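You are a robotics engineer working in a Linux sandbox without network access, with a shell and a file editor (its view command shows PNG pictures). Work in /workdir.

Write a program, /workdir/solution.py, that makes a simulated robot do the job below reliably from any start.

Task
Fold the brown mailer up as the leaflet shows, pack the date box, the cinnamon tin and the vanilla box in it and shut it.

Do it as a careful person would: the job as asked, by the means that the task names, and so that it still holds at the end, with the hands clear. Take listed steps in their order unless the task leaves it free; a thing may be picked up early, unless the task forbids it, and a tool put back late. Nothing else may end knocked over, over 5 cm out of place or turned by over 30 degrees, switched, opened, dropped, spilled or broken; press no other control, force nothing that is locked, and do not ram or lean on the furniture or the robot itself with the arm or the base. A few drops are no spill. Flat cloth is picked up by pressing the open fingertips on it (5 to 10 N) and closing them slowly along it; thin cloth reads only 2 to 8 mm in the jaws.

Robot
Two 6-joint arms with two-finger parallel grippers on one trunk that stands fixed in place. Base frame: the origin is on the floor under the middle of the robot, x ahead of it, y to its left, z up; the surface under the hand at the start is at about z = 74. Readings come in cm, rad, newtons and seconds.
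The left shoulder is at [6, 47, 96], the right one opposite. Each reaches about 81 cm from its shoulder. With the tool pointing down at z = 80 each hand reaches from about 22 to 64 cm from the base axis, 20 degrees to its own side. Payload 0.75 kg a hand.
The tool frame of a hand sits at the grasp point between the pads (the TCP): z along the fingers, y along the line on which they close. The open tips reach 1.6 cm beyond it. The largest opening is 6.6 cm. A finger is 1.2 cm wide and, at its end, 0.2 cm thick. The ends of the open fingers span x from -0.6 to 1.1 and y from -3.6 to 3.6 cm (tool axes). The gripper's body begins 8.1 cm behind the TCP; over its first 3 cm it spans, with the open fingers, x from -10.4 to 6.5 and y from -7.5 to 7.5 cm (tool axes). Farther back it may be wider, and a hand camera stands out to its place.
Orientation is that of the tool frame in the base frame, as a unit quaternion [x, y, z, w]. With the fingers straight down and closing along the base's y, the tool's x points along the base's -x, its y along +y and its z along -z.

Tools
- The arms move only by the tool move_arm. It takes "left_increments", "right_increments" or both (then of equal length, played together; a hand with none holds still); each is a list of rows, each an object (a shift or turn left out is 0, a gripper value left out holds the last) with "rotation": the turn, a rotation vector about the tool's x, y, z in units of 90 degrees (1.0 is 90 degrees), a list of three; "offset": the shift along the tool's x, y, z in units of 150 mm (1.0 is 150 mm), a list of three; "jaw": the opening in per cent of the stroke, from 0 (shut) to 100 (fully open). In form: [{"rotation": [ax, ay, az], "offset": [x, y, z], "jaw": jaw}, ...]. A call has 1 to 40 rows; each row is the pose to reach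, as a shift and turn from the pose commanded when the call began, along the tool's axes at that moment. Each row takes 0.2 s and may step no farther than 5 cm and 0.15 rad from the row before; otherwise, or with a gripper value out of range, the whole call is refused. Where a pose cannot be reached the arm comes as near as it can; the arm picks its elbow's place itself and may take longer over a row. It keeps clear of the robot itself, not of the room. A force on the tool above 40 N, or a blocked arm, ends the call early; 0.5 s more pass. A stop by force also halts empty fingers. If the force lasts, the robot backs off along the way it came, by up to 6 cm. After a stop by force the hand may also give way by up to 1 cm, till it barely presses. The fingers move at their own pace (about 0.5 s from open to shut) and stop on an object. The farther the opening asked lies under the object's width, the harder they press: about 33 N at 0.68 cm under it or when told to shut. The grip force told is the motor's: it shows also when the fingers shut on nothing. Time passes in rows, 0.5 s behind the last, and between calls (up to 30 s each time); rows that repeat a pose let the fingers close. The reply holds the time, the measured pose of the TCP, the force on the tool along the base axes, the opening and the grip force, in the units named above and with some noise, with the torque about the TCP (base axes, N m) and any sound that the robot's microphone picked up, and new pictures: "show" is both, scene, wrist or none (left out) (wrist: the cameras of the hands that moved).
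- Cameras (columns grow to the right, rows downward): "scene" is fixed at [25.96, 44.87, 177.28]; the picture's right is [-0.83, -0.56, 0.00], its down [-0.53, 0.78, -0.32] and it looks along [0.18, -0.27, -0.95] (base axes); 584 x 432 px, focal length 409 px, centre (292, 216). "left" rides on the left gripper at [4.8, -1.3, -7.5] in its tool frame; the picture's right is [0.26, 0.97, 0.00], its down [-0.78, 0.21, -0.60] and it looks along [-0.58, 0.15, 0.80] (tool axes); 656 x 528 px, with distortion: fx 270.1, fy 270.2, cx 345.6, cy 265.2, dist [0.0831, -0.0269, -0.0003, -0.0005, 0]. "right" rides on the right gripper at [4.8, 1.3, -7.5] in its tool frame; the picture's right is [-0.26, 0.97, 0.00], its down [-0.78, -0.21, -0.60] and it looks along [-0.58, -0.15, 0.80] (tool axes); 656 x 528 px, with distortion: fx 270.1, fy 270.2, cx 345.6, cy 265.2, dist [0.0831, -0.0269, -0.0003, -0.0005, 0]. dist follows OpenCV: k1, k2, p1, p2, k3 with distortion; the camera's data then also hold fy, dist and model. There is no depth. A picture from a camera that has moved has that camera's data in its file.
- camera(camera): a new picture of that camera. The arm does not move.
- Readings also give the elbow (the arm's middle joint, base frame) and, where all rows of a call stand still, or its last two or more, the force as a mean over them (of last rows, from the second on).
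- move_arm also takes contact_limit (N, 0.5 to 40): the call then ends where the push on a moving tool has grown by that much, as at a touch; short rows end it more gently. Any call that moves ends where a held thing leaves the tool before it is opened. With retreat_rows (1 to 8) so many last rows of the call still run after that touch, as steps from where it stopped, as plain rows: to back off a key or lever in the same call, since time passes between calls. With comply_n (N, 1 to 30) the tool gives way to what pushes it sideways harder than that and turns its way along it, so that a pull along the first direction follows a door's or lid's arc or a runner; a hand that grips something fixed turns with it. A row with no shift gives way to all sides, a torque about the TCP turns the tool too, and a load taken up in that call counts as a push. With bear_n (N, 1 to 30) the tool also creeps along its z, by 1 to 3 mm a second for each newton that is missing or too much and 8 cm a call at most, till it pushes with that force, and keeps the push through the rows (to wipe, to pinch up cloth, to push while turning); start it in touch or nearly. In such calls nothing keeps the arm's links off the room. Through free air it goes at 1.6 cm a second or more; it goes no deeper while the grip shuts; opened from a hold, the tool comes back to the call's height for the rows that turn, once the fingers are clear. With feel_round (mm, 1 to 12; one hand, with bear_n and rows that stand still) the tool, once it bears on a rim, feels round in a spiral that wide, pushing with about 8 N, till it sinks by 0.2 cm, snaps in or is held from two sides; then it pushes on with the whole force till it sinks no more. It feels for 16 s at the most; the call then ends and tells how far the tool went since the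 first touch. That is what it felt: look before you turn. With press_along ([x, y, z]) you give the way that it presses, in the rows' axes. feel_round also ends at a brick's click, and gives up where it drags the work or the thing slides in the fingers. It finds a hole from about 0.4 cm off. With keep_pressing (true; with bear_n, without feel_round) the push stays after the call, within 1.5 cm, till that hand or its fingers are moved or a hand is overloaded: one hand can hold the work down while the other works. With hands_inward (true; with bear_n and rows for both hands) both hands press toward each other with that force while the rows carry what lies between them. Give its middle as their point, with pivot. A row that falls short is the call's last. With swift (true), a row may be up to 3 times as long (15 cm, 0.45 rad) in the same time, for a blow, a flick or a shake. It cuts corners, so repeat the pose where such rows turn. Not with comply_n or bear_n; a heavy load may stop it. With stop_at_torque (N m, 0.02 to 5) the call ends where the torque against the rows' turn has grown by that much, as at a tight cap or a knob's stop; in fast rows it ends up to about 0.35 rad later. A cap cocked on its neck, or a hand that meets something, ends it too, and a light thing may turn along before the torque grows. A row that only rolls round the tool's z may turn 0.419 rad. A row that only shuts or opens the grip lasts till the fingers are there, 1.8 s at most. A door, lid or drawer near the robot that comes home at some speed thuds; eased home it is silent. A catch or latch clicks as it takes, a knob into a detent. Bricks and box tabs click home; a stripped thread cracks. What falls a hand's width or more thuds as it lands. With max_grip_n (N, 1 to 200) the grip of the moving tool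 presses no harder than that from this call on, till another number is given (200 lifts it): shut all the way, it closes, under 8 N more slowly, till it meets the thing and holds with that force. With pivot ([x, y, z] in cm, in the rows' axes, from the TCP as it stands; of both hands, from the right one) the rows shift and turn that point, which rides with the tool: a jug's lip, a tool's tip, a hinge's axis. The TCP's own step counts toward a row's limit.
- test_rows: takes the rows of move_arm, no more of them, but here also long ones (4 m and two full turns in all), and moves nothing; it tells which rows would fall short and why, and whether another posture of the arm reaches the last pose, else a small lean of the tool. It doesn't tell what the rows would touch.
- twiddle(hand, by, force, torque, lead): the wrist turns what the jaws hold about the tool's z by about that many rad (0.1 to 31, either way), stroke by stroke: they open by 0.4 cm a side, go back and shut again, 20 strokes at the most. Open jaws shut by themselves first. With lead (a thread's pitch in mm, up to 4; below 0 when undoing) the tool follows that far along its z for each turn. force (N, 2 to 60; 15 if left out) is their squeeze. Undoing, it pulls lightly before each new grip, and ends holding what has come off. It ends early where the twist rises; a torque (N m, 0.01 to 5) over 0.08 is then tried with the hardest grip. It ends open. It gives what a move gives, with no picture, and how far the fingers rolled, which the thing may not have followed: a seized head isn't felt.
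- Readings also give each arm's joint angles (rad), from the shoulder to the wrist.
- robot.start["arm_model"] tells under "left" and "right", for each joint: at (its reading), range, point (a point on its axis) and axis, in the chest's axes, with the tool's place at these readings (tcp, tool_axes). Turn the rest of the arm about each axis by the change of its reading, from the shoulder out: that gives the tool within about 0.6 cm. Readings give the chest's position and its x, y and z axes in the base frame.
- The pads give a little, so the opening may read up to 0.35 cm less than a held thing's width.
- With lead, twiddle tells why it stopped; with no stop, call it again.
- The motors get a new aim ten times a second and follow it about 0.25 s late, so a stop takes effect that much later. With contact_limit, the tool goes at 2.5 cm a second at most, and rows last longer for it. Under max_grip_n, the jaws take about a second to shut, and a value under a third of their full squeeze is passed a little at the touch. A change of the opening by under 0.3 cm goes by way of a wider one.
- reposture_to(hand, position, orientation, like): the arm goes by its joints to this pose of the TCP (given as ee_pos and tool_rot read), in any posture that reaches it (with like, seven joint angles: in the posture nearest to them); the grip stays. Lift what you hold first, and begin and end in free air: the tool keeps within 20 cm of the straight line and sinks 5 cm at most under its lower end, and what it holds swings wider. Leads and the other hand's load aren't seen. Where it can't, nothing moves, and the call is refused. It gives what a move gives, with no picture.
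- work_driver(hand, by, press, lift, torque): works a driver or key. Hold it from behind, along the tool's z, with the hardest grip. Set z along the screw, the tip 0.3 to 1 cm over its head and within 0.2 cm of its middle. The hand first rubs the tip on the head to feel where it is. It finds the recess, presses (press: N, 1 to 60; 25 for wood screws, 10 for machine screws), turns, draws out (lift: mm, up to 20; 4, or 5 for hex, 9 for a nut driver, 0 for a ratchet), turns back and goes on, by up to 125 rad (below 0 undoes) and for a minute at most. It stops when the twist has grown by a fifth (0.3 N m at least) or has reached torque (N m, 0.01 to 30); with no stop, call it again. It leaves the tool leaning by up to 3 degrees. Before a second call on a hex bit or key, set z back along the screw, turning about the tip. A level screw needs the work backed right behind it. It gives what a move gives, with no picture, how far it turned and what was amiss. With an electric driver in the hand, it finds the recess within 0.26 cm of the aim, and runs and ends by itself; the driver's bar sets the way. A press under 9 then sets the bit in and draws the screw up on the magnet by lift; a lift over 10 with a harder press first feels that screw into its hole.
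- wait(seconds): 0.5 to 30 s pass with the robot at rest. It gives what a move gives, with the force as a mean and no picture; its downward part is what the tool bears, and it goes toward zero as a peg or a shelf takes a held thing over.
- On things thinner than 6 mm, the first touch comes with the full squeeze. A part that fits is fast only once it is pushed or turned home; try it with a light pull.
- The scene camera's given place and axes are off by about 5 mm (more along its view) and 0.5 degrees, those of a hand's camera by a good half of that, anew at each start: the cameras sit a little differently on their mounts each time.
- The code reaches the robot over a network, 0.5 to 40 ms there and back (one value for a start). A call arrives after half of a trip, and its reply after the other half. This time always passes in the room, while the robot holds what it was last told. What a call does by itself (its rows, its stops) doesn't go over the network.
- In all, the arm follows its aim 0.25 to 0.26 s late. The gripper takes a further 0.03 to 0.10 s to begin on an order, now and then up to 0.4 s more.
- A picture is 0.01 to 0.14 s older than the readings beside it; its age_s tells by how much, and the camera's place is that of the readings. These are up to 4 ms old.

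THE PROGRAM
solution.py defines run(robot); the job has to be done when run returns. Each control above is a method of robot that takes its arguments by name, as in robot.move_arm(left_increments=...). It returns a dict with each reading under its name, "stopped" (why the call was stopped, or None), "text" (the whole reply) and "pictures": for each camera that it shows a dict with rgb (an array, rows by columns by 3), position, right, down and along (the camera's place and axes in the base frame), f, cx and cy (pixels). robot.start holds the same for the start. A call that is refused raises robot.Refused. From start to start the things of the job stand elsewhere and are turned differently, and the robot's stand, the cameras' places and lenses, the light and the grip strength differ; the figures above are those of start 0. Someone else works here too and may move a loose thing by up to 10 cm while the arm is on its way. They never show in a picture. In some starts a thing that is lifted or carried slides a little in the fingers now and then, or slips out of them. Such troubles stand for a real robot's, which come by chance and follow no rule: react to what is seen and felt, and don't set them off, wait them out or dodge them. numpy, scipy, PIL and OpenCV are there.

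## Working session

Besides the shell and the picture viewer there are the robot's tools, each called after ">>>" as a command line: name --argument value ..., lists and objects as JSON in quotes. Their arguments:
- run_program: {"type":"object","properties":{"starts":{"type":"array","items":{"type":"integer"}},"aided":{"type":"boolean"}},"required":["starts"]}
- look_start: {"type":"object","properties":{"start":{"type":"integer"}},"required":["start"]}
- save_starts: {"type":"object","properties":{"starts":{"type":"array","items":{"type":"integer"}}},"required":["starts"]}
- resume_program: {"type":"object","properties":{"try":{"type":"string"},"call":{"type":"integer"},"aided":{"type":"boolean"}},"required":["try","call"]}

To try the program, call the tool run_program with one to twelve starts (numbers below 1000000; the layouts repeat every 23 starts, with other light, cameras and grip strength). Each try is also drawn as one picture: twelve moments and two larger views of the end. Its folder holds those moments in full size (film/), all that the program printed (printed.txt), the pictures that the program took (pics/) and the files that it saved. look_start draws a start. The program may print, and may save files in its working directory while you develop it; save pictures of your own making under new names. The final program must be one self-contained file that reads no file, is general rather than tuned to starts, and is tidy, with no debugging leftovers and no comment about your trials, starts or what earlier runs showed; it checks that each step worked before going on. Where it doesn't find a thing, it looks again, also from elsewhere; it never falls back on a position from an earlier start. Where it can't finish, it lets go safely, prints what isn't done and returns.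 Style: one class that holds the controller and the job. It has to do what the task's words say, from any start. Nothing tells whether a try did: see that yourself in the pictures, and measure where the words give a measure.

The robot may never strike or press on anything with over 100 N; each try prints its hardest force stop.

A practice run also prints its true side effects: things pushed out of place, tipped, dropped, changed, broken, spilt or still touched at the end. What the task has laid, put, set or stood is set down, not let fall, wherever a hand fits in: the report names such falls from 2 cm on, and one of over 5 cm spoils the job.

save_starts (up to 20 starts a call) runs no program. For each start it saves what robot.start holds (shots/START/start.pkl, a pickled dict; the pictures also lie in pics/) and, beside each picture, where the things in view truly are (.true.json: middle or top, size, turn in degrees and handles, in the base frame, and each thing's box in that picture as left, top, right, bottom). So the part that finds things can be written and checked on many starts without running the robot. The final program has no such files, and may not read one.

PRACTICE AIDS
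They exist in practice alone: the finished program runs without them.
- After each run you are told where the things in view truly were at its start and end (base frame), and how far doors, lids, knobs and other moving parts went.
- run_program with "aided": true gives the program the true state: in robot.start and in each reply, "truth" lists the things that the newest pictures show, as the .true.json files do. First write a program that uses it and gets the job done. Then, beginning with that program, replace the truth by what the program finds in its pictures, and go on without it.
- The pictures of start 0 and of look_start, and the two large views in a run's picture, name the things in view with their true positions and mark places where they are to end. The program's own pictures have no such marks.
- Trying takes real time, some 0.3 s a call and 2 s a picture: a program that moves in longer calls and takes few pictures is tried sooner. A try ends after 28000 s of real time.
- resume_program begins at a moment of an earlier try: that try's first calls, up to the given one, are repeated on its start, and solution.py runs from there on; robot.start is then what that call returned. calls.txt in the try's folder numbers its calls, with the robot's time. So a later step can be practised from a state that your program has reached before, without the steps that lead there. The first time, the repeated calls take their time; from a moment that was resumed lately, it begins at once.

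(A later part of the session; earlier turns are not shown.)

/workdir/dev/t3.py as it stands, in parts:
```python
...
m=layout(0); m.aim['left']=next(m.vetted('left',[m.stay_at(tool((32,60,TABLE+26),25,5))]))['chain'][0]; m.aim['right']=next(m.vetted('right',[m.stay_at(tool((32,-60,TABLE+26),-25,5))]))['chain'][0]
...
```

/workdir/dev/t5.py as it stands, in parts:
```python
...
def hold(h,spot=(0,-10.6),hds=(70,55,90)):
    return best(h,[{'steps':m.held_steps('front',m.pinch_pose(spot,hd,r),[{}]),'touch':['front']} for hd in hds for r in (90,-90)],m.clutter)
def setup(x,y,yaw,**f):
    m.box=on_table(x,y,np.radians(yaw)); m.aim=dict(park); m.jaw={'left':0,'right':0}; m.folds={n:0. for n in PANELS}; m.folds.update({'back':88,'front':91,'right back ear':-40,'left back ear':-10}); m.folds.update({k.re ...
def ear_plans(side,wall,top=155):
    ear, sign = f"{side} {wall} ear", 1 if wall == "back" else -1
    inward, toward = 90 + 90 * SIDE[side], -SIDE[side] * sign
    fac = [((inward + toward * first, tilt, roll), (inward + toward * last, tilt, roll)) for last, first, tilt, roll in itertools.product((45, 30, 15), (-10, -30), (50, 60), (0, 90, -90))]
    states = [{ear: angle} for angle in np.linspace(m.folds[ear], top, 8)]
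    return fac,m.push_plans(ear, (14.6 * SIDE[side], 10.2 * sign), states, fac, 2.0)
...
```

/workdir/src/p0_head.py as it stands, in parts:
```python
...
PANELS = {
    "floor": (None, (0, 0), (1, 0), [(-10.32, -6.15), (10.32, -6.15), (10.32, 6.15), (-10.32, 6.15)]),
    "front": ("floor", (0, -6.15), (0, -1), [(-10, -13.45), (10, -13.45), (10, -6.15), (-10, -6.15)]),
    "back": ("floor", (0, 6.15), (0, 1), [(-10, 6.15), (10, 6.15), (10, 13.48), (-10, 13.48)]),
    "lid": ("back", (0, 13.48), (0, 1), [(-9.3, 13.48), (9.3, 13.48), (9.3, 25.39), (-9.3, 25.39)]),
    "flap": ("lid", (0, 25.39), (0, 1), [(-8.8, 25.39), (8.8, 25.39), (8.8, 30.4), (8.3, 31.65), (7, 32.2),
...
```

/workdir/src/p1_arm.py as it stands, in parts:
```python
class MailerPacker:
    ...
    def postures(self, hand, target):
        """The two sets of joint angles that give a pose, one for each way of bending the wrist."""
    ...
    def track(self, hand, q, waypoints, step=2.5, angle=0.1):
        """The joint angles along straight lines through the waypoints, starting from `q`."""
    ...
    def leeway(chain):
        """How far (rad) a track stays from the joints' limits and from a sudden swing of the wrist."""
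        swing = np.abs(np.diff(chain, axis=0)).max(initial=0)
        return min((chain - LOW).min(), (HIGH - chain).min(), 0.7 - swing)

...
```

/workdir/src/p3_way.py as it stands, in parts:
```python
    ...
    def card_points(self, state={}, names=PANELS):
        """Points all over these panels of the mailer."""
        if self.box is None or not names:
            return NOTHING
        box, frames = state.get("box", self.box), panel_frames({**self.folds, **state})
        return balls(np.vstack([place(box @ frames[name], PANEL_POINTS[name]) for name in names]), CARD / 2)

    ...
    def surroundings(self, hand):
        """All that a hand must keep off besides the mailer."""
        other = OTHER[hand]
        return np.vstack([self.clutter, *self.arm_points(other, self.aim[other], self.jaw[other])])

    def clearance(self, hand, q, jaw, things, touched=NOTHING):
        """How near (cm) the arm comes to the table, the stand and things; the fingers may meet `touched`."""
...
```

```bash
cd /workdir/dev; cat > t6.py <<'E'
exec(open('t5.py').read().split("if __name__")[0])
for st in [(40,28,-115),(44,25,-135)]:
  setup(*st); k,H=hold('left',(-2,-10.6)); m.aim['left']=H['chain'][0]
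  for w in ('back','front'):
    fac,pl=ear_plans('right',w); print(st,w)
    for f,p in zip(fac,pl):
        if f[0][2]!=0 or (w=='back' and f[0][0]!=190) or (w=='front' and f[0][0]!=170): continue
        path=[s[0] for s in p['steps']]; q=m.postures('right',path[0]); q=min(q,key=lambda q:abs(q[3])); ch=m.track('right',q,path,99,9)[1:]
        rest=[x for x in PANELS if x not in p['touch']]; T=m.surroundings('right')
        c=[m.clearance('right',q,j,np.vstack([T,m.card_points(s,rest)]),m.card_points(s,p['touch'])) for q,(_,j,s) in zip(ch,p['steps'])]
        print(f,'pitch',(1.19-ch[:,1]).round(1),'lee %.2f'%m.leeway(ch),np.round(c,1))
    m.folds[f'right {w} ear']=90
E
python3 t6.py | sed 's/np.float64//g'
```

```text
(40, 28, -115) back
((190, 50, 0), (135, 50, 0)) pitch [ 0.3  0.1  0.1  0.3  0.3  0.3  0.2 -0.  -0.2 -0.2] lee -0.70 [ 3.5  2.1  1.6  1.5  1.9  1.7  2.4  0.7 -0.1  0.9]
((190, 60, 0), (135, 60, 0)) pitch [ 0.3  0.1  0.2  0.3  0.3  0.2  0.2  0.  -0.3 -0.3] lee -0.29 [ 1.7  1.2  1.1  1.   1.5  2.2  2.2  0.5 -0.9  0.1]
((190, 50, 0), (150, 50, 0)) pitch [ 0.3  0.1  0.1  0.3  0.3  0.3  0.2  0.1 -0.1 -0.2] lee -0.64 [3.5 2.1 1.6 1.5 1.8 1.4 2.2 1.4 0.4 0.5]
((190, 60, 0), (150, 60, 0)) pitch [ 0.3  0.1  0.2  0.2  0.3  0.3  0.2  0.1 -0.  -0.3] lee -0.29 [1.7 1.2 1.1 1.1 1.2 2.3 2.2 1.7 0.5 0.4]
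((190, 50, 0), (165, 50, 0)) pitch [ 0.3  0.1  0.1  0.2  0.3  0.3  0.2  0.1 -0.  -0.2] lee -0.24 [ 3.5  2.1  1.6  1.6  1.7  1.1  1.8  0.7 -0.5 -1.1]
((190, 60, 0), (165, 60, 0)) pitch [ 0.3  0.1  0.2  0.2  0.3  0.3  0.2  0.1  0.  -0.1] lee -0.16 [ 1.7  1.2  1.1  1.1  1.4  2.2  2.2  1.8  0.8 -0.2]
(40, 28, -115) front
((170, 50, 0), (225, 50, 0)) pitch [ 0.4  0.2  0.2  0.3  0.3  0.2  0.1 -0.1 -0.2 -0.2] lee -0.71 [-0.5 -0.5 -0.5  0.5  2.2  0.8 -1.  -1.2 -1.  -1. ]
((170, 60, 0), (225, 60, 0)) pitch [ 0.4  0.2  0.2  0.3  0.3  0.2  0.1 -0.  -0.3 -0.3] lee -0.29 [-0.5 -0.5 -0.5 -0.5  2.2  2.   0.5 -1.1 -1.  -1.3]
((170, 50, 0), (210, 50, 0)) pitch [ 0.4  0.2  0.2  0.3  0.3  0.2  0.1  0.  -0.2 -0.2] lee -0.24 [-0.5 -0.5 -0.5  0.3  2.4  1.3 -0.3 -1.3 -1.3 -0.8]
((170, 60, 0), (210, 60, 0)) pitch [ 0.4  0.2  0.2  0.3  0.3  0.2  0.1  0.1 -0.1 -0.3] lee -0.30 [-0.5 -0.5 -0.5 -0.5  1.8  2.1  1.  -0.3 -1.3 -1. ]
((170, 50, 0), (195, 50, 0)) pitch [ 0.4  0.2  0.2  0.3  0.3  0.2  0.2  0.1 -0.  -0.2] lee -0.25 [-0.5 -0.5 -0.5  0.2  2.   1.9  0.5 -0.5 -0.4  0.2]
((170, 60, 0), (195, 60, 0)) pitch [ 0.4  0.2  0.2  0.3  0.2  0.2  0.2  0.1  0.  -0.1] lee -0.31 [-0.5 -0.5 -0.5 -0.5  1.3  2.3  1.5  0.4 -0.3  0.2]
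(44, 25, -135) back
((190, 50, 0), (135, 50, 0)) pitch [ 0.5  0.3  0.3  0.3  0.3  0.2  0.  -0.2 -0.2 -0.2] lee -0.35 [3.5 1.4 1.4 1.5 1.9 1.7 2.4 1.8 1.4 0.9]
((190, 60, 0), (135, 60, 0)) pitch [ 0.4  0.3  0.3  0.3  0.3  0.2  0.  -0.3 -0.3 -0.3] lee -0.29 [1.7 0.  0.1 0.5 1.7 1.8 1.4 0.9 1.  1.6]
((190, 50, 0), (150, 50, 0)) pitch [ 0.5  0.3  0.3  0.3  0.3  0.2  0.1 -0.1 -0.2 -0.2] lee -0.35 [3.5 1.4 1.4 1.5 1.8 1.4 2.2 1.4 1.  0.3]
((190, 60, 0), (150, 60, 0)) pitch [ 0.4  0.3  0.3  0.3  0.3  0.2  0.1 -0.  -0.3 -0.3] lee -0.29 [1.7 0.  0.1 0.6 1.4 2.3 2.  1.7 0.8 0.6]
((190, 50, 0), (165, 50, 0)) pitch [ 0.5  0.3  0.3  0.3  0.3  0.3  0.2  0.1 -0.1 -0.2] lee -0.36 [ 3.5  1.4  1.4  1.6  1.7  1.1  1.8  0.7 -0.5 -1.3]
((190, 60, 0), (165, 60, 0)) pitch [ 0.4  0.3  0.3  0.3  0.3  0.3  0.2  0.1 -0.  -0.1] lee -0.13 [ 1.7  0.   0.1  0.2  1.3  2.2  2.2  1.8  0.8 -0.2]
(44, 25, -135) front
((170, 50, 0), (225, 50, 0)) pitch [ 0.2 -0.   0.   0.2  0.2  0.2  0.1  0.1 -0.1 -0.2] lee -0.24 [-0.5 -0.5 -0.5  0.3  1.9  0.8 -1.  -1.2 -1.4 -2.1]
((170, 60, 0), (225, 60, 0)) pitch [ 0.2  0.   0.   0.2  0.2  0.2  0.2  0.1 -0.  -0.3] lee -2.46 [-0.5 -0.5 -0.5 -0.5  1.   2.   0.5 -1.1 -1.4 -2.2]
((170, 50, 0), (210, 50, 0)) pitch [ 0.2 -0.   0.   0.1  0.2  0.2  0.1  0.1 -0.  -0.2] lee -0.25 [-0.5 -0.5 -0.5  0.3  1.7  1.3 -0.3 -1.3 -1.3 -0.9]
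((170, 60, 0), (210, 60, 0)) pitch [ 0.2  0.   0.   0.1  0.2  0.2  0.2  0.1  0.  -0.1] lee -0.08 [-0.5 -0.5 -0.5 -0.5  0.7  2.1  1.  -0.3 -1.3 -1.1]
((170, 50, 0), (195, 50, 0)) pitch [ 0.2 -0.   0.   0.1  0.2  0.1  0.1  0.  -0.1 -0.2] lee -0.25 [-0.5 -0.5 -0.5  0.3  1.6  1.9  0.5 -0.5 -0.4  0.1]
((170, 60, 0), (195, 60, 0)) pitch [ 0.2  0.   0.   0.1  0.2  0.2  0.1  0.1  0.  -0.1] lee -0.07 [-0.5 -0.5 -0.5 -0.5  0.2  1.6  1.5  0.4 -0.3  0.2]
```

```bash
cd /workdir; wc -l src/*.py dev/*.py; ls runs | tail -15
```

```text
   203 src/p0_head.py
   153 src/p1_arm.py
   147 src/p2_see.py
   186 src/p3_way.py
   181 src/p5_fold.py
   121 src/p6_work.py
     8 dev/a.py
     8 dev/b.py
    41 dev/base0.py
    21 dev/base1.py
    11 dev/build.py
    19 dev/c.py
    22 dev/cal1.py
    29 dev/cal2.py
    21 dev/e1.py
     9 dev/e10.py
    17 dev/e11.py
    12 dev/e12.py
    23 dev/e13.py
    11 dev/e14.py
    15 dev/e15.py
    16 dev/e16.py
    22 dev/e2.py
    19 dev/e3.py
     6 dev/e4.py
    20 dev/e5.py
    12 dev/e6.py
    22 dev/e7.py
     8 dev/e8.py
    10 dev/e9.py
    42 dev/flatfit.py
    26 dev/geo.py
    71 dev/harness.py
    18 dev/k2.py
    26 dev/kin.py
    21 dev/lag.py
    17 dev/lay.py
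    63 dev/lib.py
    28 dev/misc1.py
    17 dev/mont.py
    16 dev/show.py
    17 dev/stiff.py
     9 dev/t1.py
     7 dev/t2.py
    21 dev/t3.py
    13 dev/t4.py
    25 dev/t5.py
    12 dev/t6.py
    35 dev/tips.py
  1877 total
026_start0
027_start0
028_start0
029_start1
030_start1
031_start1
032_start1
033_start1
034_start1
035_start1
036_start1
037_start1
038_start1
039_start1
040_start1
```

```bash
cd /workdir; cat src/p0_head.py src/p1_arm.py
```

```text
"""Folds a roll-end mailer from its flat blank, packs three goods in it and shuts it.

Lengths are in cm and poses are 4 x 4 matrices. The mailer's frame lies on the table under the middle of
its floor: u runs to its right, v toward its lid.
"""
import contextlib
import itertools

import cv2
import numpy as np
from scipy.ndimage import map_coordinates
from scipy.optimize import least_squares
from scipy.spatial import ConvexHull, cKDTree
from scipy.spatial.distance import cdist
from scipy.spatial.transform import Rotation

HANDS = ("left", "right")
SIDE = {"left": -1, "right": 1}
OTHER = {"left": "right", "right": "left"}
TABLE = 74.0
STAND_FRONT, STAND_BOTTOM, STAND_TOP = 17.7, 77.1, 83.5
UP = np.array([0.0, 0.0, 1.0])

# The arm: links, joint ranges, stiffness (N m per rad) and friction (rad); sag and further friction
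# grow with the lever (cm) that the hand's weight has on a joint.
UPPER_ARM, FOREARM, HAND_LENGTH = np.array([5.956, 0.0, 30.0]), 30.0, 19.97
LOW = np.array([-3.0, -1.77, 0.35, -3.0, -1.79, -3.0])
HIGH = np.array([3.0, 1.19, 3.05, 3.0, 2.15, 3.0])
STIFFNESS = np.array([70.0, 240.0, 240.0, 60.0, 110.0, 50.0])
FRICTION = np.radians([0.22, 0.12, 0.26, 0.15, 0.08, 0.25])
SAG_PER_LEVER, FRICTION_PER_LEVER = np.radians(0.021), np.radians(0.008)
STROKE = 6.6
OVERBEND, CREASE = 110, 175
TIP = np.array([0.4, 0.0, 1.6])

# The outline of the open fingers' ends as the left hand's camera sees it, in the plane of the tips.
FINGER_OUTLINES = ([(-1.37, -3.78), (-0.12, -3.33), (0.92, -3.33), (0.59, -4.28)],
                   [(0.59, 4.53), (0.89, 3.28), (-0.12, 3.28), (-1.44, 4.16)])

# The blank: the right half of its outline, and its panels as parent, crease point, outward way and shape.
CARD = 0.3
HALF_OUTLINE = [(1.3, -13.45), (10, -13.45), (10.1, -13.3), (13.4, -13.15), (15.75, -11.7), (15.75, -6.65),
                (15.5, -6.45), (15.5, -6.15), (17.63, -6.15), (17.63, -5.85), (25.5, -5.55), (25.5, 5.55),
                (17.63, 5.85), (17.63, 6.15), (15.5, 6.15), (15.5, 6.45), (15.75, 6.65), (15.75, 11.7),
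                (13.4, 13.15), (10, 13.35), (9.3, 13.6), (10.5, 13.9), (12, 14.8), (14, 16.7), (15.65, 18.9),
                (15.65, 22.5), (9.3, 24.8), (9.3, 25.39), (8.8, 25.39), (8.8, 30.4), (8.3, 31.65), (7, 32.2),
                (0, 32.2)]
PANELS = {
    "floor": (None, (0, 0), (1, 0), [(-10.32, -6.15), (10.32, -6.15), (10.32, 6.15), (-10.32, 6.15)]),
    "front": ("floor", (0, -6.15), (0, -1), [(-10, -13.45), (10, -13.45), (10, -6.15), (-10, -6.15)]),
    "back": ("floor", (0, 6.15), (0, 1), [(-10, 6.15), (10, 6.15), (10, 13.48), (-10, 13.48)]),
    "lid": ("back", (0, 13.48), (0, 1), [(-9.3, 13.48), (9.3, 13.48), (9.3, 25.39), (-9.3, 25.39)]),
    "flap": ("lid", (0, 25.39), (0, 1), [(-8.8, 25.39), (8.8, 25.39), (8.8, 30.4), (8.3, 31.65), (7, 32.2),
                                         (-7, 32.2), (-8.3, 31.65), (-8.8, 30.4)]),
}
SIDE_PANELS = {
    "front ear": ("front", 10.0, [(10, -13.3), (13.4, -13.15), (15.75, -11.7), (15.75, -6.5), (10, -6.45)]),
    "back ear": ("back", 10.0, [(10, 6.45), (15.75, 6.5), (15.75, 11.7), (13.4, 13.15), (10, 13.3)]),
    "outer": ("floor", 10.32, [(10.32, -6.15), (17.63, -6.15), (17.63, 6.15), (10.32, 6.15)]),
    "top": ("outer", 17.63, [(17.63, -5.85), (18.31, -5.85), (18.31, 5.85), (17.63, 5.85)]),
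    "inner": ("top", 18.31, [(18.31, -5.85), (25.5, -5.55), (25.5, 5.55), (18.31, 5.85)]),
    "wing": ("lid", 9.17, [(9.17, 13.6), (10.5, 13.9), (12, 14.8), (14, 16.7), (15.65, 18.9), (15.65, 22.5),
                           (9.17, 24.8)]),
}
PANELS.update({
    f"{side} {name}": (f"{side} {parent}" if parent in SIDE_PANELS else parent, (sign * crease, 0), (sign, 0),
                       [(sign * u, v) for u, v in shape[::sign]])
    for side, sign in SIDE.items() for name, (parent, crease, shape) in SIDE_PANELS.items()})


def unit(vector):
    vector = np.asarray(vector, float)
    return vector / np.linalg.norm(vector, axis=-1, keepdims=True)


def pose(rotation=np.eye(3), position=(0, 0, 0)):
    matrix = np.eye(4)
    matrix[:3, :3], matrix[:3, 3] = rotation, position
    return matrix


def turn(axis, degrees, point=(0, 0, 0)):
    """The turn about an axis through a point."""
    rotation = Rotation.from_rotvec(unit(axis) * np.radians(degrees)).as_matrix()
    return pose(rotation, point - rotation @ point)


def shift(vector):
    return pose(position=vector)


def nudge(six):
    """The pose given by three shifts and a rotation vector."""
    return pose(Rotation.from_rotvec(six[3:]).as_matrix(), six[:3])


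def on_table(x, y, yaw):
    return nudge(np.array([x, y, TABLE, 0, 0, yaw]))


def place(frame, points):
    return np.asarray(points, float) @ frame[:3, :3].T + frame[:3, 3]


def tool(point, heading, tilt, roll=0.0, tip=TIP):
    """The tool pose with `tip` at `point`: the fingers point `tilt` degrees from straight down toward
    `heading`; without roll they close level, and the camera is on the side that the hand leans to."""
    frame = turn(UP, heading) @ turn((0, 1, 0), 180 - tilt) @ turn(UP, roll)
    return shift(point) @ frame @ shift(-np.asarray(tip))


def between(start, end, step=2.5, angle=0.1):
    """Evenly spaced poses after `start` up to `end`."""
    spin = Rotation.from_matrix(start[:3, :3].T @ end[:3, :3]).as_rotvec()
    way = end[:3, 3] - start[:3, 3]
    count = int(max(np.linalg.norm(way) / step, np.linalg.norm(spin) / angle)) + 1
    return [pose(start[:3, :3] @ Rotation.from_rotvec(spin * part).as_matrix(), start[:3, 3] + way * part)
            for part in np.arange(1, count + 1) / count]


def about_z(angle):
    cos, sin = np.cos(angle), np.sin(angle)
    return np.array([[cos, -sin, 0], [sin, cos, 0], [0, 0, 1]])


def about_y(angle):
    cos, sin = np.cos(angle), np.sin(angle)
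    return np.array([[cos, 0, sin], [0, 1, 0], [-sin, 0, cos]])


def along_edges(corners, step, shortest=1.0):
    """Points along a counter-clockwise line of corners, with the outward normals there."""
    points, normals = [], []
    for a, b in zip(np.array(corners[:-1], float), np.array(corners[1:], float)):
        length = np.linalg.norm(b - a)
        if length >= shortest:
            count = max(round(length / step), 1)
            points += [a + (b - a) * (k + 1) / (count + 1) for k in range(count)]
            normals += [np.array([b[1] - a[1], a[0] - b[0]]) / length] * count
    return np.c_[points, np.zeros(len(points))], np.c_[normals, np.zeros(len(points))]


def panel_frames(folds):
    """Where each panel of the flat blank goes when the creases stand at these angles (degrees)."""
    frames = {None: np.eye(4)}
    for name, (parent, crease, way, _) in PANELS.items():
        frames[name] = frames[parent] @ turn((way[1], -way[0], 0), folds.get(name, 0.0), (*crease, CARD / 2))
    return frames


def scatter(shape, step=1.3):
    """Points on the rim and all over the face of a flat panel."""
    rim = along_edges(shape + shape[:1], step, 0.1)[0][:, :2]
    grid = np.mgrid[-27:27:step, -15:33:step].reshape(2, -1).T
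    face = [point for point in grid if cv2.pointPolygonTest(np.float32(shape), tuple(point), False) > 0]
    points = np.vstack([shape, rim, *face])
    return np.c_[points, np.full(len(points), CARD / 2)]


PANEL_POINTS = {name: scatter(panel[3]) for name, panel in PANELS.items()}
PANEL_RIMS = {name: ConvexHull(panel[3]).equations for name, panel in PANELS.items()}


def over_panel(name, points, margin=0.0):
    """Which points of the blank's drawing lie over a panel."""
    return (points[..., :2] @ PANEL_RIMS[name][:, :2].T + PANEL_RIMS[name][:, 2]).max(-1) < margin


def solid(near, far, slices=4):
    """A tapered box between two rectangles (z, x from, x to, y from, y to): points in it, and its planes."""
    points = np.array([(x, y, z) for z, x0, x1, y0, y1 in np.linspace(near, far, slices)
                       for x in np.linspace(x0, x1, 3) for y in np.linspace(y0, y1, 3)])
    return points, np.unique(ConvexHull(points).equations.round(6), axis=0)


# One half of the hand in the tool's frame: a finger (from its pad), the rail, two cameras and the motor.
FINGER, FINE_FINGER = (solid((1.6, -0.12, 0.92, 0, 0.15), (-8.1, -2.2, 2.6, 0, 4.2), slices) for slices in (4, 50))
PALM = [solid((-8.1, -2, 2, -1, 7.5), (-10.5, -2, 2, -1, 7.5)),
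        solid((-7, 3.5, 6.5, -1, 3), (-10, 1, 6.5, -1, 3)),
        solid((-9, -10.4, -4.5, -1, 2.5), (-14.5, -10.4, -1, -1, 2.5)),
        solid((-10.5, -3.3, 3.3, -1, 3.3), (-23, -3.5, 3.5, -1, 3.5))]
ARM_RADIUS = 4.5
NOTHING = np.zeros((0, 4))


def balls(points, radius=0.0):
    return np.c_[points, np.full(len(points), radius)]


def project(view, points):
    """Pixels of points in a view: a picture with its camera's pose under "pose"."""
    local = (np.asarray(points, float) - view["pose"][:3, 3]) @ view["pose"][:3, :3]
    x, y = np.moveaxis(local[..., :2] / np.maximum(local[..., 2:], 1e-3), -1, 0)
    k1, k2 = view.get("dist", (0, 0))[:2]
    square = np.minimum(x * x + y * y, 3.0)
    scale = 1 + k1 * square + k2 * square ** 2
    return np.stack([view["f"] * x * scale + view["cx"], view.get("fy", view["f"]) * y * scale + view["cy"]], -1)


def sample(image, pixels, order=1):
    return map_coordinates(image, [pixels[..., 1], pixels[..., 0]], order=order, output=np.float32)


class MailerPacker:
    """The controller of the two arms, and the job."""

    def __init__(self, robot):
        self.robot = robot
        self.reply = robot.start
        self.shoulder = {hand: np.array([6.0, -47.0 * SIDE[hand], 96.0]) for hand in HANDS}
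        self.zero = {hand: np.zeros(6) for hand in HANDS}
        self.mount = {camera: np.zeros(6) for camera in HANDS + ("scene",)}
        self.aim = {hand: self.joints(hand) for hand in HANDS}
        self.sent = {hand: self.forward(hand, self.aim[hand]) for hand in HANDS}
        self.way = {hand: np.zeros(6) for hand in HANDS}
        self.push = {hand: np.zeros(3) for hand in HANDS}
        self.jaw = {hand: STROKE for hand in HANDS}
        self.box = None
        self.folds = {name: 0.0 for name in PANELS}
        self.clutter = np.zeros((0, 3))

    # ------------------------------------------------------------------------------------- kinematics

    def joints(self, hand):
        """The joint angles as they truly are."""
        return np.delete(self.reply[f"{hand}_joint angles"], 2) + self.zero[hand]

    def links(self, hand, q):
        """The tool's pose, and a point on each joint's axis with that axis."""
        sign, shoulder = SIDE[hand], self.shoulder[hand]
        base = about_z(sign * q[0])
        forearm = base @ about_y(q[1] + q[2])
        fork = forearm @ about_z(sign * q[3])
        flange = fork @ about_y(q[4]) @ about_z(sign * q[5])
        elbow = shoulder + base @ about_y(q[1]) @ UPPER_ARM
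        wrist = elbow + FOREARM * forearm[:, 2]
        points = np.array([shoulder, shoulder, elbow, wrist, wrist, wrist])
        axes = np.array([sign * UP, base[:, 1], base[:, 1], sign * forearm[:, 2], fork[:, 1], sign * flange[:, 2]])
        return pose(flange, wrist + HAND_LENGTH * flange[:, 2]), points, axes

    def forward(self, hand, q):
        return self.links(hand, q)[0]

    def postures(self, hand, target):
        """The two sets of joint angles that give a pose, one for each way of bending the wrist."""
        sign, upper = SIDE[hand], np.linalg.norm(UPPER_ARM)
        crank = np.arctan2(UPPER_ARM[0], UPPER_ARM[2])
        x, y, z = wrist = target[:3, 3] - HAND_LENGTH * target[:3, 2] - self.shoulder[hand]
        bend = np.arccos(np.clip((wrist @ wrist - upper ** 2 - FOREARM ** 2) / (2 * upper * FOREARM), -1, 1))
        lean = np.arctan2(np.hypot(x, y), z) - np.arctan2(FOREARM * np.sin(bend), upper + FOREARM * np.cos(bend))
        swing = np.arctan2(y, x)
        rest = (about_z(swing) @ about_y(lean + bend)).T @ target[:3, :3]
        return [np.array([sign * swing, lean - crank, bend + crank, sign * np.arctan2(k * rest[1, 2], k * rest[0, 2]),
                          k * np.arccos(np.clip(rest[2, 2], -1, 1)), sign * np.arctan2(k * rest[2, 1], -k * rest[2, 0])])
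                for k in (1, -1)]

    def track(self, hand, q, waypoints, step=2.5, angle=0.1):
        """The joint angles along straight lines through the waypoints, starting from `q`."""
        chain, last = [q], self.forward(hand, q)
        for waypoint in waypoints:
            for target in between(last, waypoint, step, angle):
                changes = [(option - chain[-1] + np.pi) % (2 * np.pi) - np.pi for option in self.postures(hand, target)]
                chain.append(chain[-1] + min(changes, key=lambda change: np.abs(change).sum()))
            last = waypoint
        return np.array(chain)

    @staticmethod
    def leeway(chain):
        """How far (rad) a track stays from the joints' limits and from a sudden swing of the wrist."""
        swing = np.abs(np.diff(chain, axis=0)).max(initial=0)
        return min((chain - LOW).min(), (HIGH - chain).min(), 0.7 - swing)

    def here(self, hand):
        """The tool's true pose."""
        return self.forward(hand, self.joints(hand))

    def aimed(self, hand):
        return self.forward(hand, self.aim[hand])

    # ----------------------------------------------------------------------------------------- motion

    def order(self, hand, q, push):
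        """The pose to command so that the soft joints come to `q` and the tool pushes with `push` (N)."""
        frame, points, axes = self.links(hand, q)
        torques = np.cross(axes, place(frame, TIP) - points) @ push / 100
        levers = np.cross(axes, place(frame, (0, 0, -12)) - points) @ -UP
        lag = SAG_PER_LEVER * levers - (FRICTION + FRICTION_PER_LEVER * np.abs(levers)) * self.way[hand]
        return self.forward(hand, q - self.zero[hand] - lag + torques / STIFFNESS)

    def steer(self, hand, q, moving=True):
        """Notes the way that each joint has been moving, which its friction works against."""
        self.way[hand] = np.clip(self.way[hand] + moving * (q - self.aim[hand]) / 0.002, -1, 1)
        self.aim[hand] = q

    def leg(self, hand, last, waypoint, force, jaw, step):
        """The poses and openings to command on a straight way; the push and the opening change evenly."""
        chain, orders = self.track(hand, self.aim[hand], [waypoint], step), [last]
        if (chain < LOW - 0.05).any() or (chain > HIGH + 0.04).any():
            self.resume(hand)
            raise RuntimeError(f"the {hand} hand cannot reach")
        for q, part in zip(chain[1:], np.linspace(self.push[hand], force, len(chain))[1:]):
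            self.steer(hand, q)
            orders += between(orders[-1], self.order(hand, q, part), max(1.5 * step, 1.5), 0.14)
        openings = np.linspace(self.jaw[hand], jaw, len(orders))
        self.push[hand], self.jaw[hand] = np.array(force, float), float(jaw)
        return list(zip(orders, openings))[1:]

    def drive(self, ways, step=2.5, hold=0, **options):
        """Takes one hand, or both in step, through waypoints, each with a push and an opening."""
        orders = {hand: [(self.sent[hand], self.jaw[hand])] for hand in ways}
        for stage in zip(*ways.values()):
            legs = {hand: self.leg(hand, orders[hand][-1][0], *goal, step) for hand, goal in zip(ways, stage)}
            count = max(map(len, legs.values()))
            for hand, leg in legs.items():
                orders[hand] += [leg[k * len(leg) // count] for k in range(count)]
        return self.play({hand: rows[1:] + rows[-1:] * hold for hand, rows in orders.items()}, options)

    def move(self, hand, *waypoints, push=(0, 0, 0), jaw=None, **options):
        jaw = self.jaw[hand] if jaw is None else jaw
        return self.drive({hand: [(frame, push, jaw) for frame in waypoints or [self.aimed(hand)]]}, **options)

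    def play(self, orders, options):
        """Sends poses and openings as rows. Returns why they were stopped, if they were."""
        while any(orders.values()):
            backs, rows = {hand: np.linalg.inv(self.sent[hand]) for hand in orders}, {hand: [] for hand in orders}
            while any(orders.values()) and all(len(part) < 40 and not (part and np.linalg.norm(part[-1]["rotation"]) > 1.6)
                                               for part in rows.values()):
                for hand, part in rows.items():
                    self.sent[hand], opening = orders[hand].pop(0)
                    row = backs[hand] @ self.sent[hand]
                    part.append({"offset": (row[:3, 3] / 15).tolist(), "jaw": float(np.clip(100 * opening / STROKE, 0, 100)),
                                 "rotation": (Rotation.from_matrix(row[:3, :3]).as_rotvec() / (np.pi / 2)).tolist()})
            self.reply = self.robot.move_arm(**{f"{hand}_increments": part for hand, part in rows.items()}, **options)
            if self.reply["stopped"] or "out of reach" in self.reply["text"]:
                for hand in orders:
                    self.resume(hand)
                return self.reply["stopped"] or "out of reach"
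        return None

    def resume(self, hand):
        """After a stop the robot takes the measured pose as its command."""
        self.aim[hand], self.push[hand] = self.joints(hand), np.zeros(3)
        self.sent[hand] = self.forward(hand, self.aim[hand] - self.zero[hand])

    def swing(self, hand, goal):
        """Goes to these joint angles by turning all joints evenly."""
        for q in np.linspace(self.aim[hand], goal, int(np.abs(goal - self.aim[hand]).max() / 1.0) + 2)[1:]:
            self.steer(hand, q)
            self.sent[hand] = target = self.order(hand, q, np.zeros(3))
            self.reply = self.robot.reposture_to(
                hand=hand, position=target[:3, 3].tolist(), like=np.insert(q, 2, 0).tolist(),
                orientation=Rotation.from_matrix(target[:3, :3]).as_quat().tolist())
            if self.reply["stopped"]:
                self.resume(hand)
                raise RuntimeError(f"the {hand} arm was stopped on its way")
```

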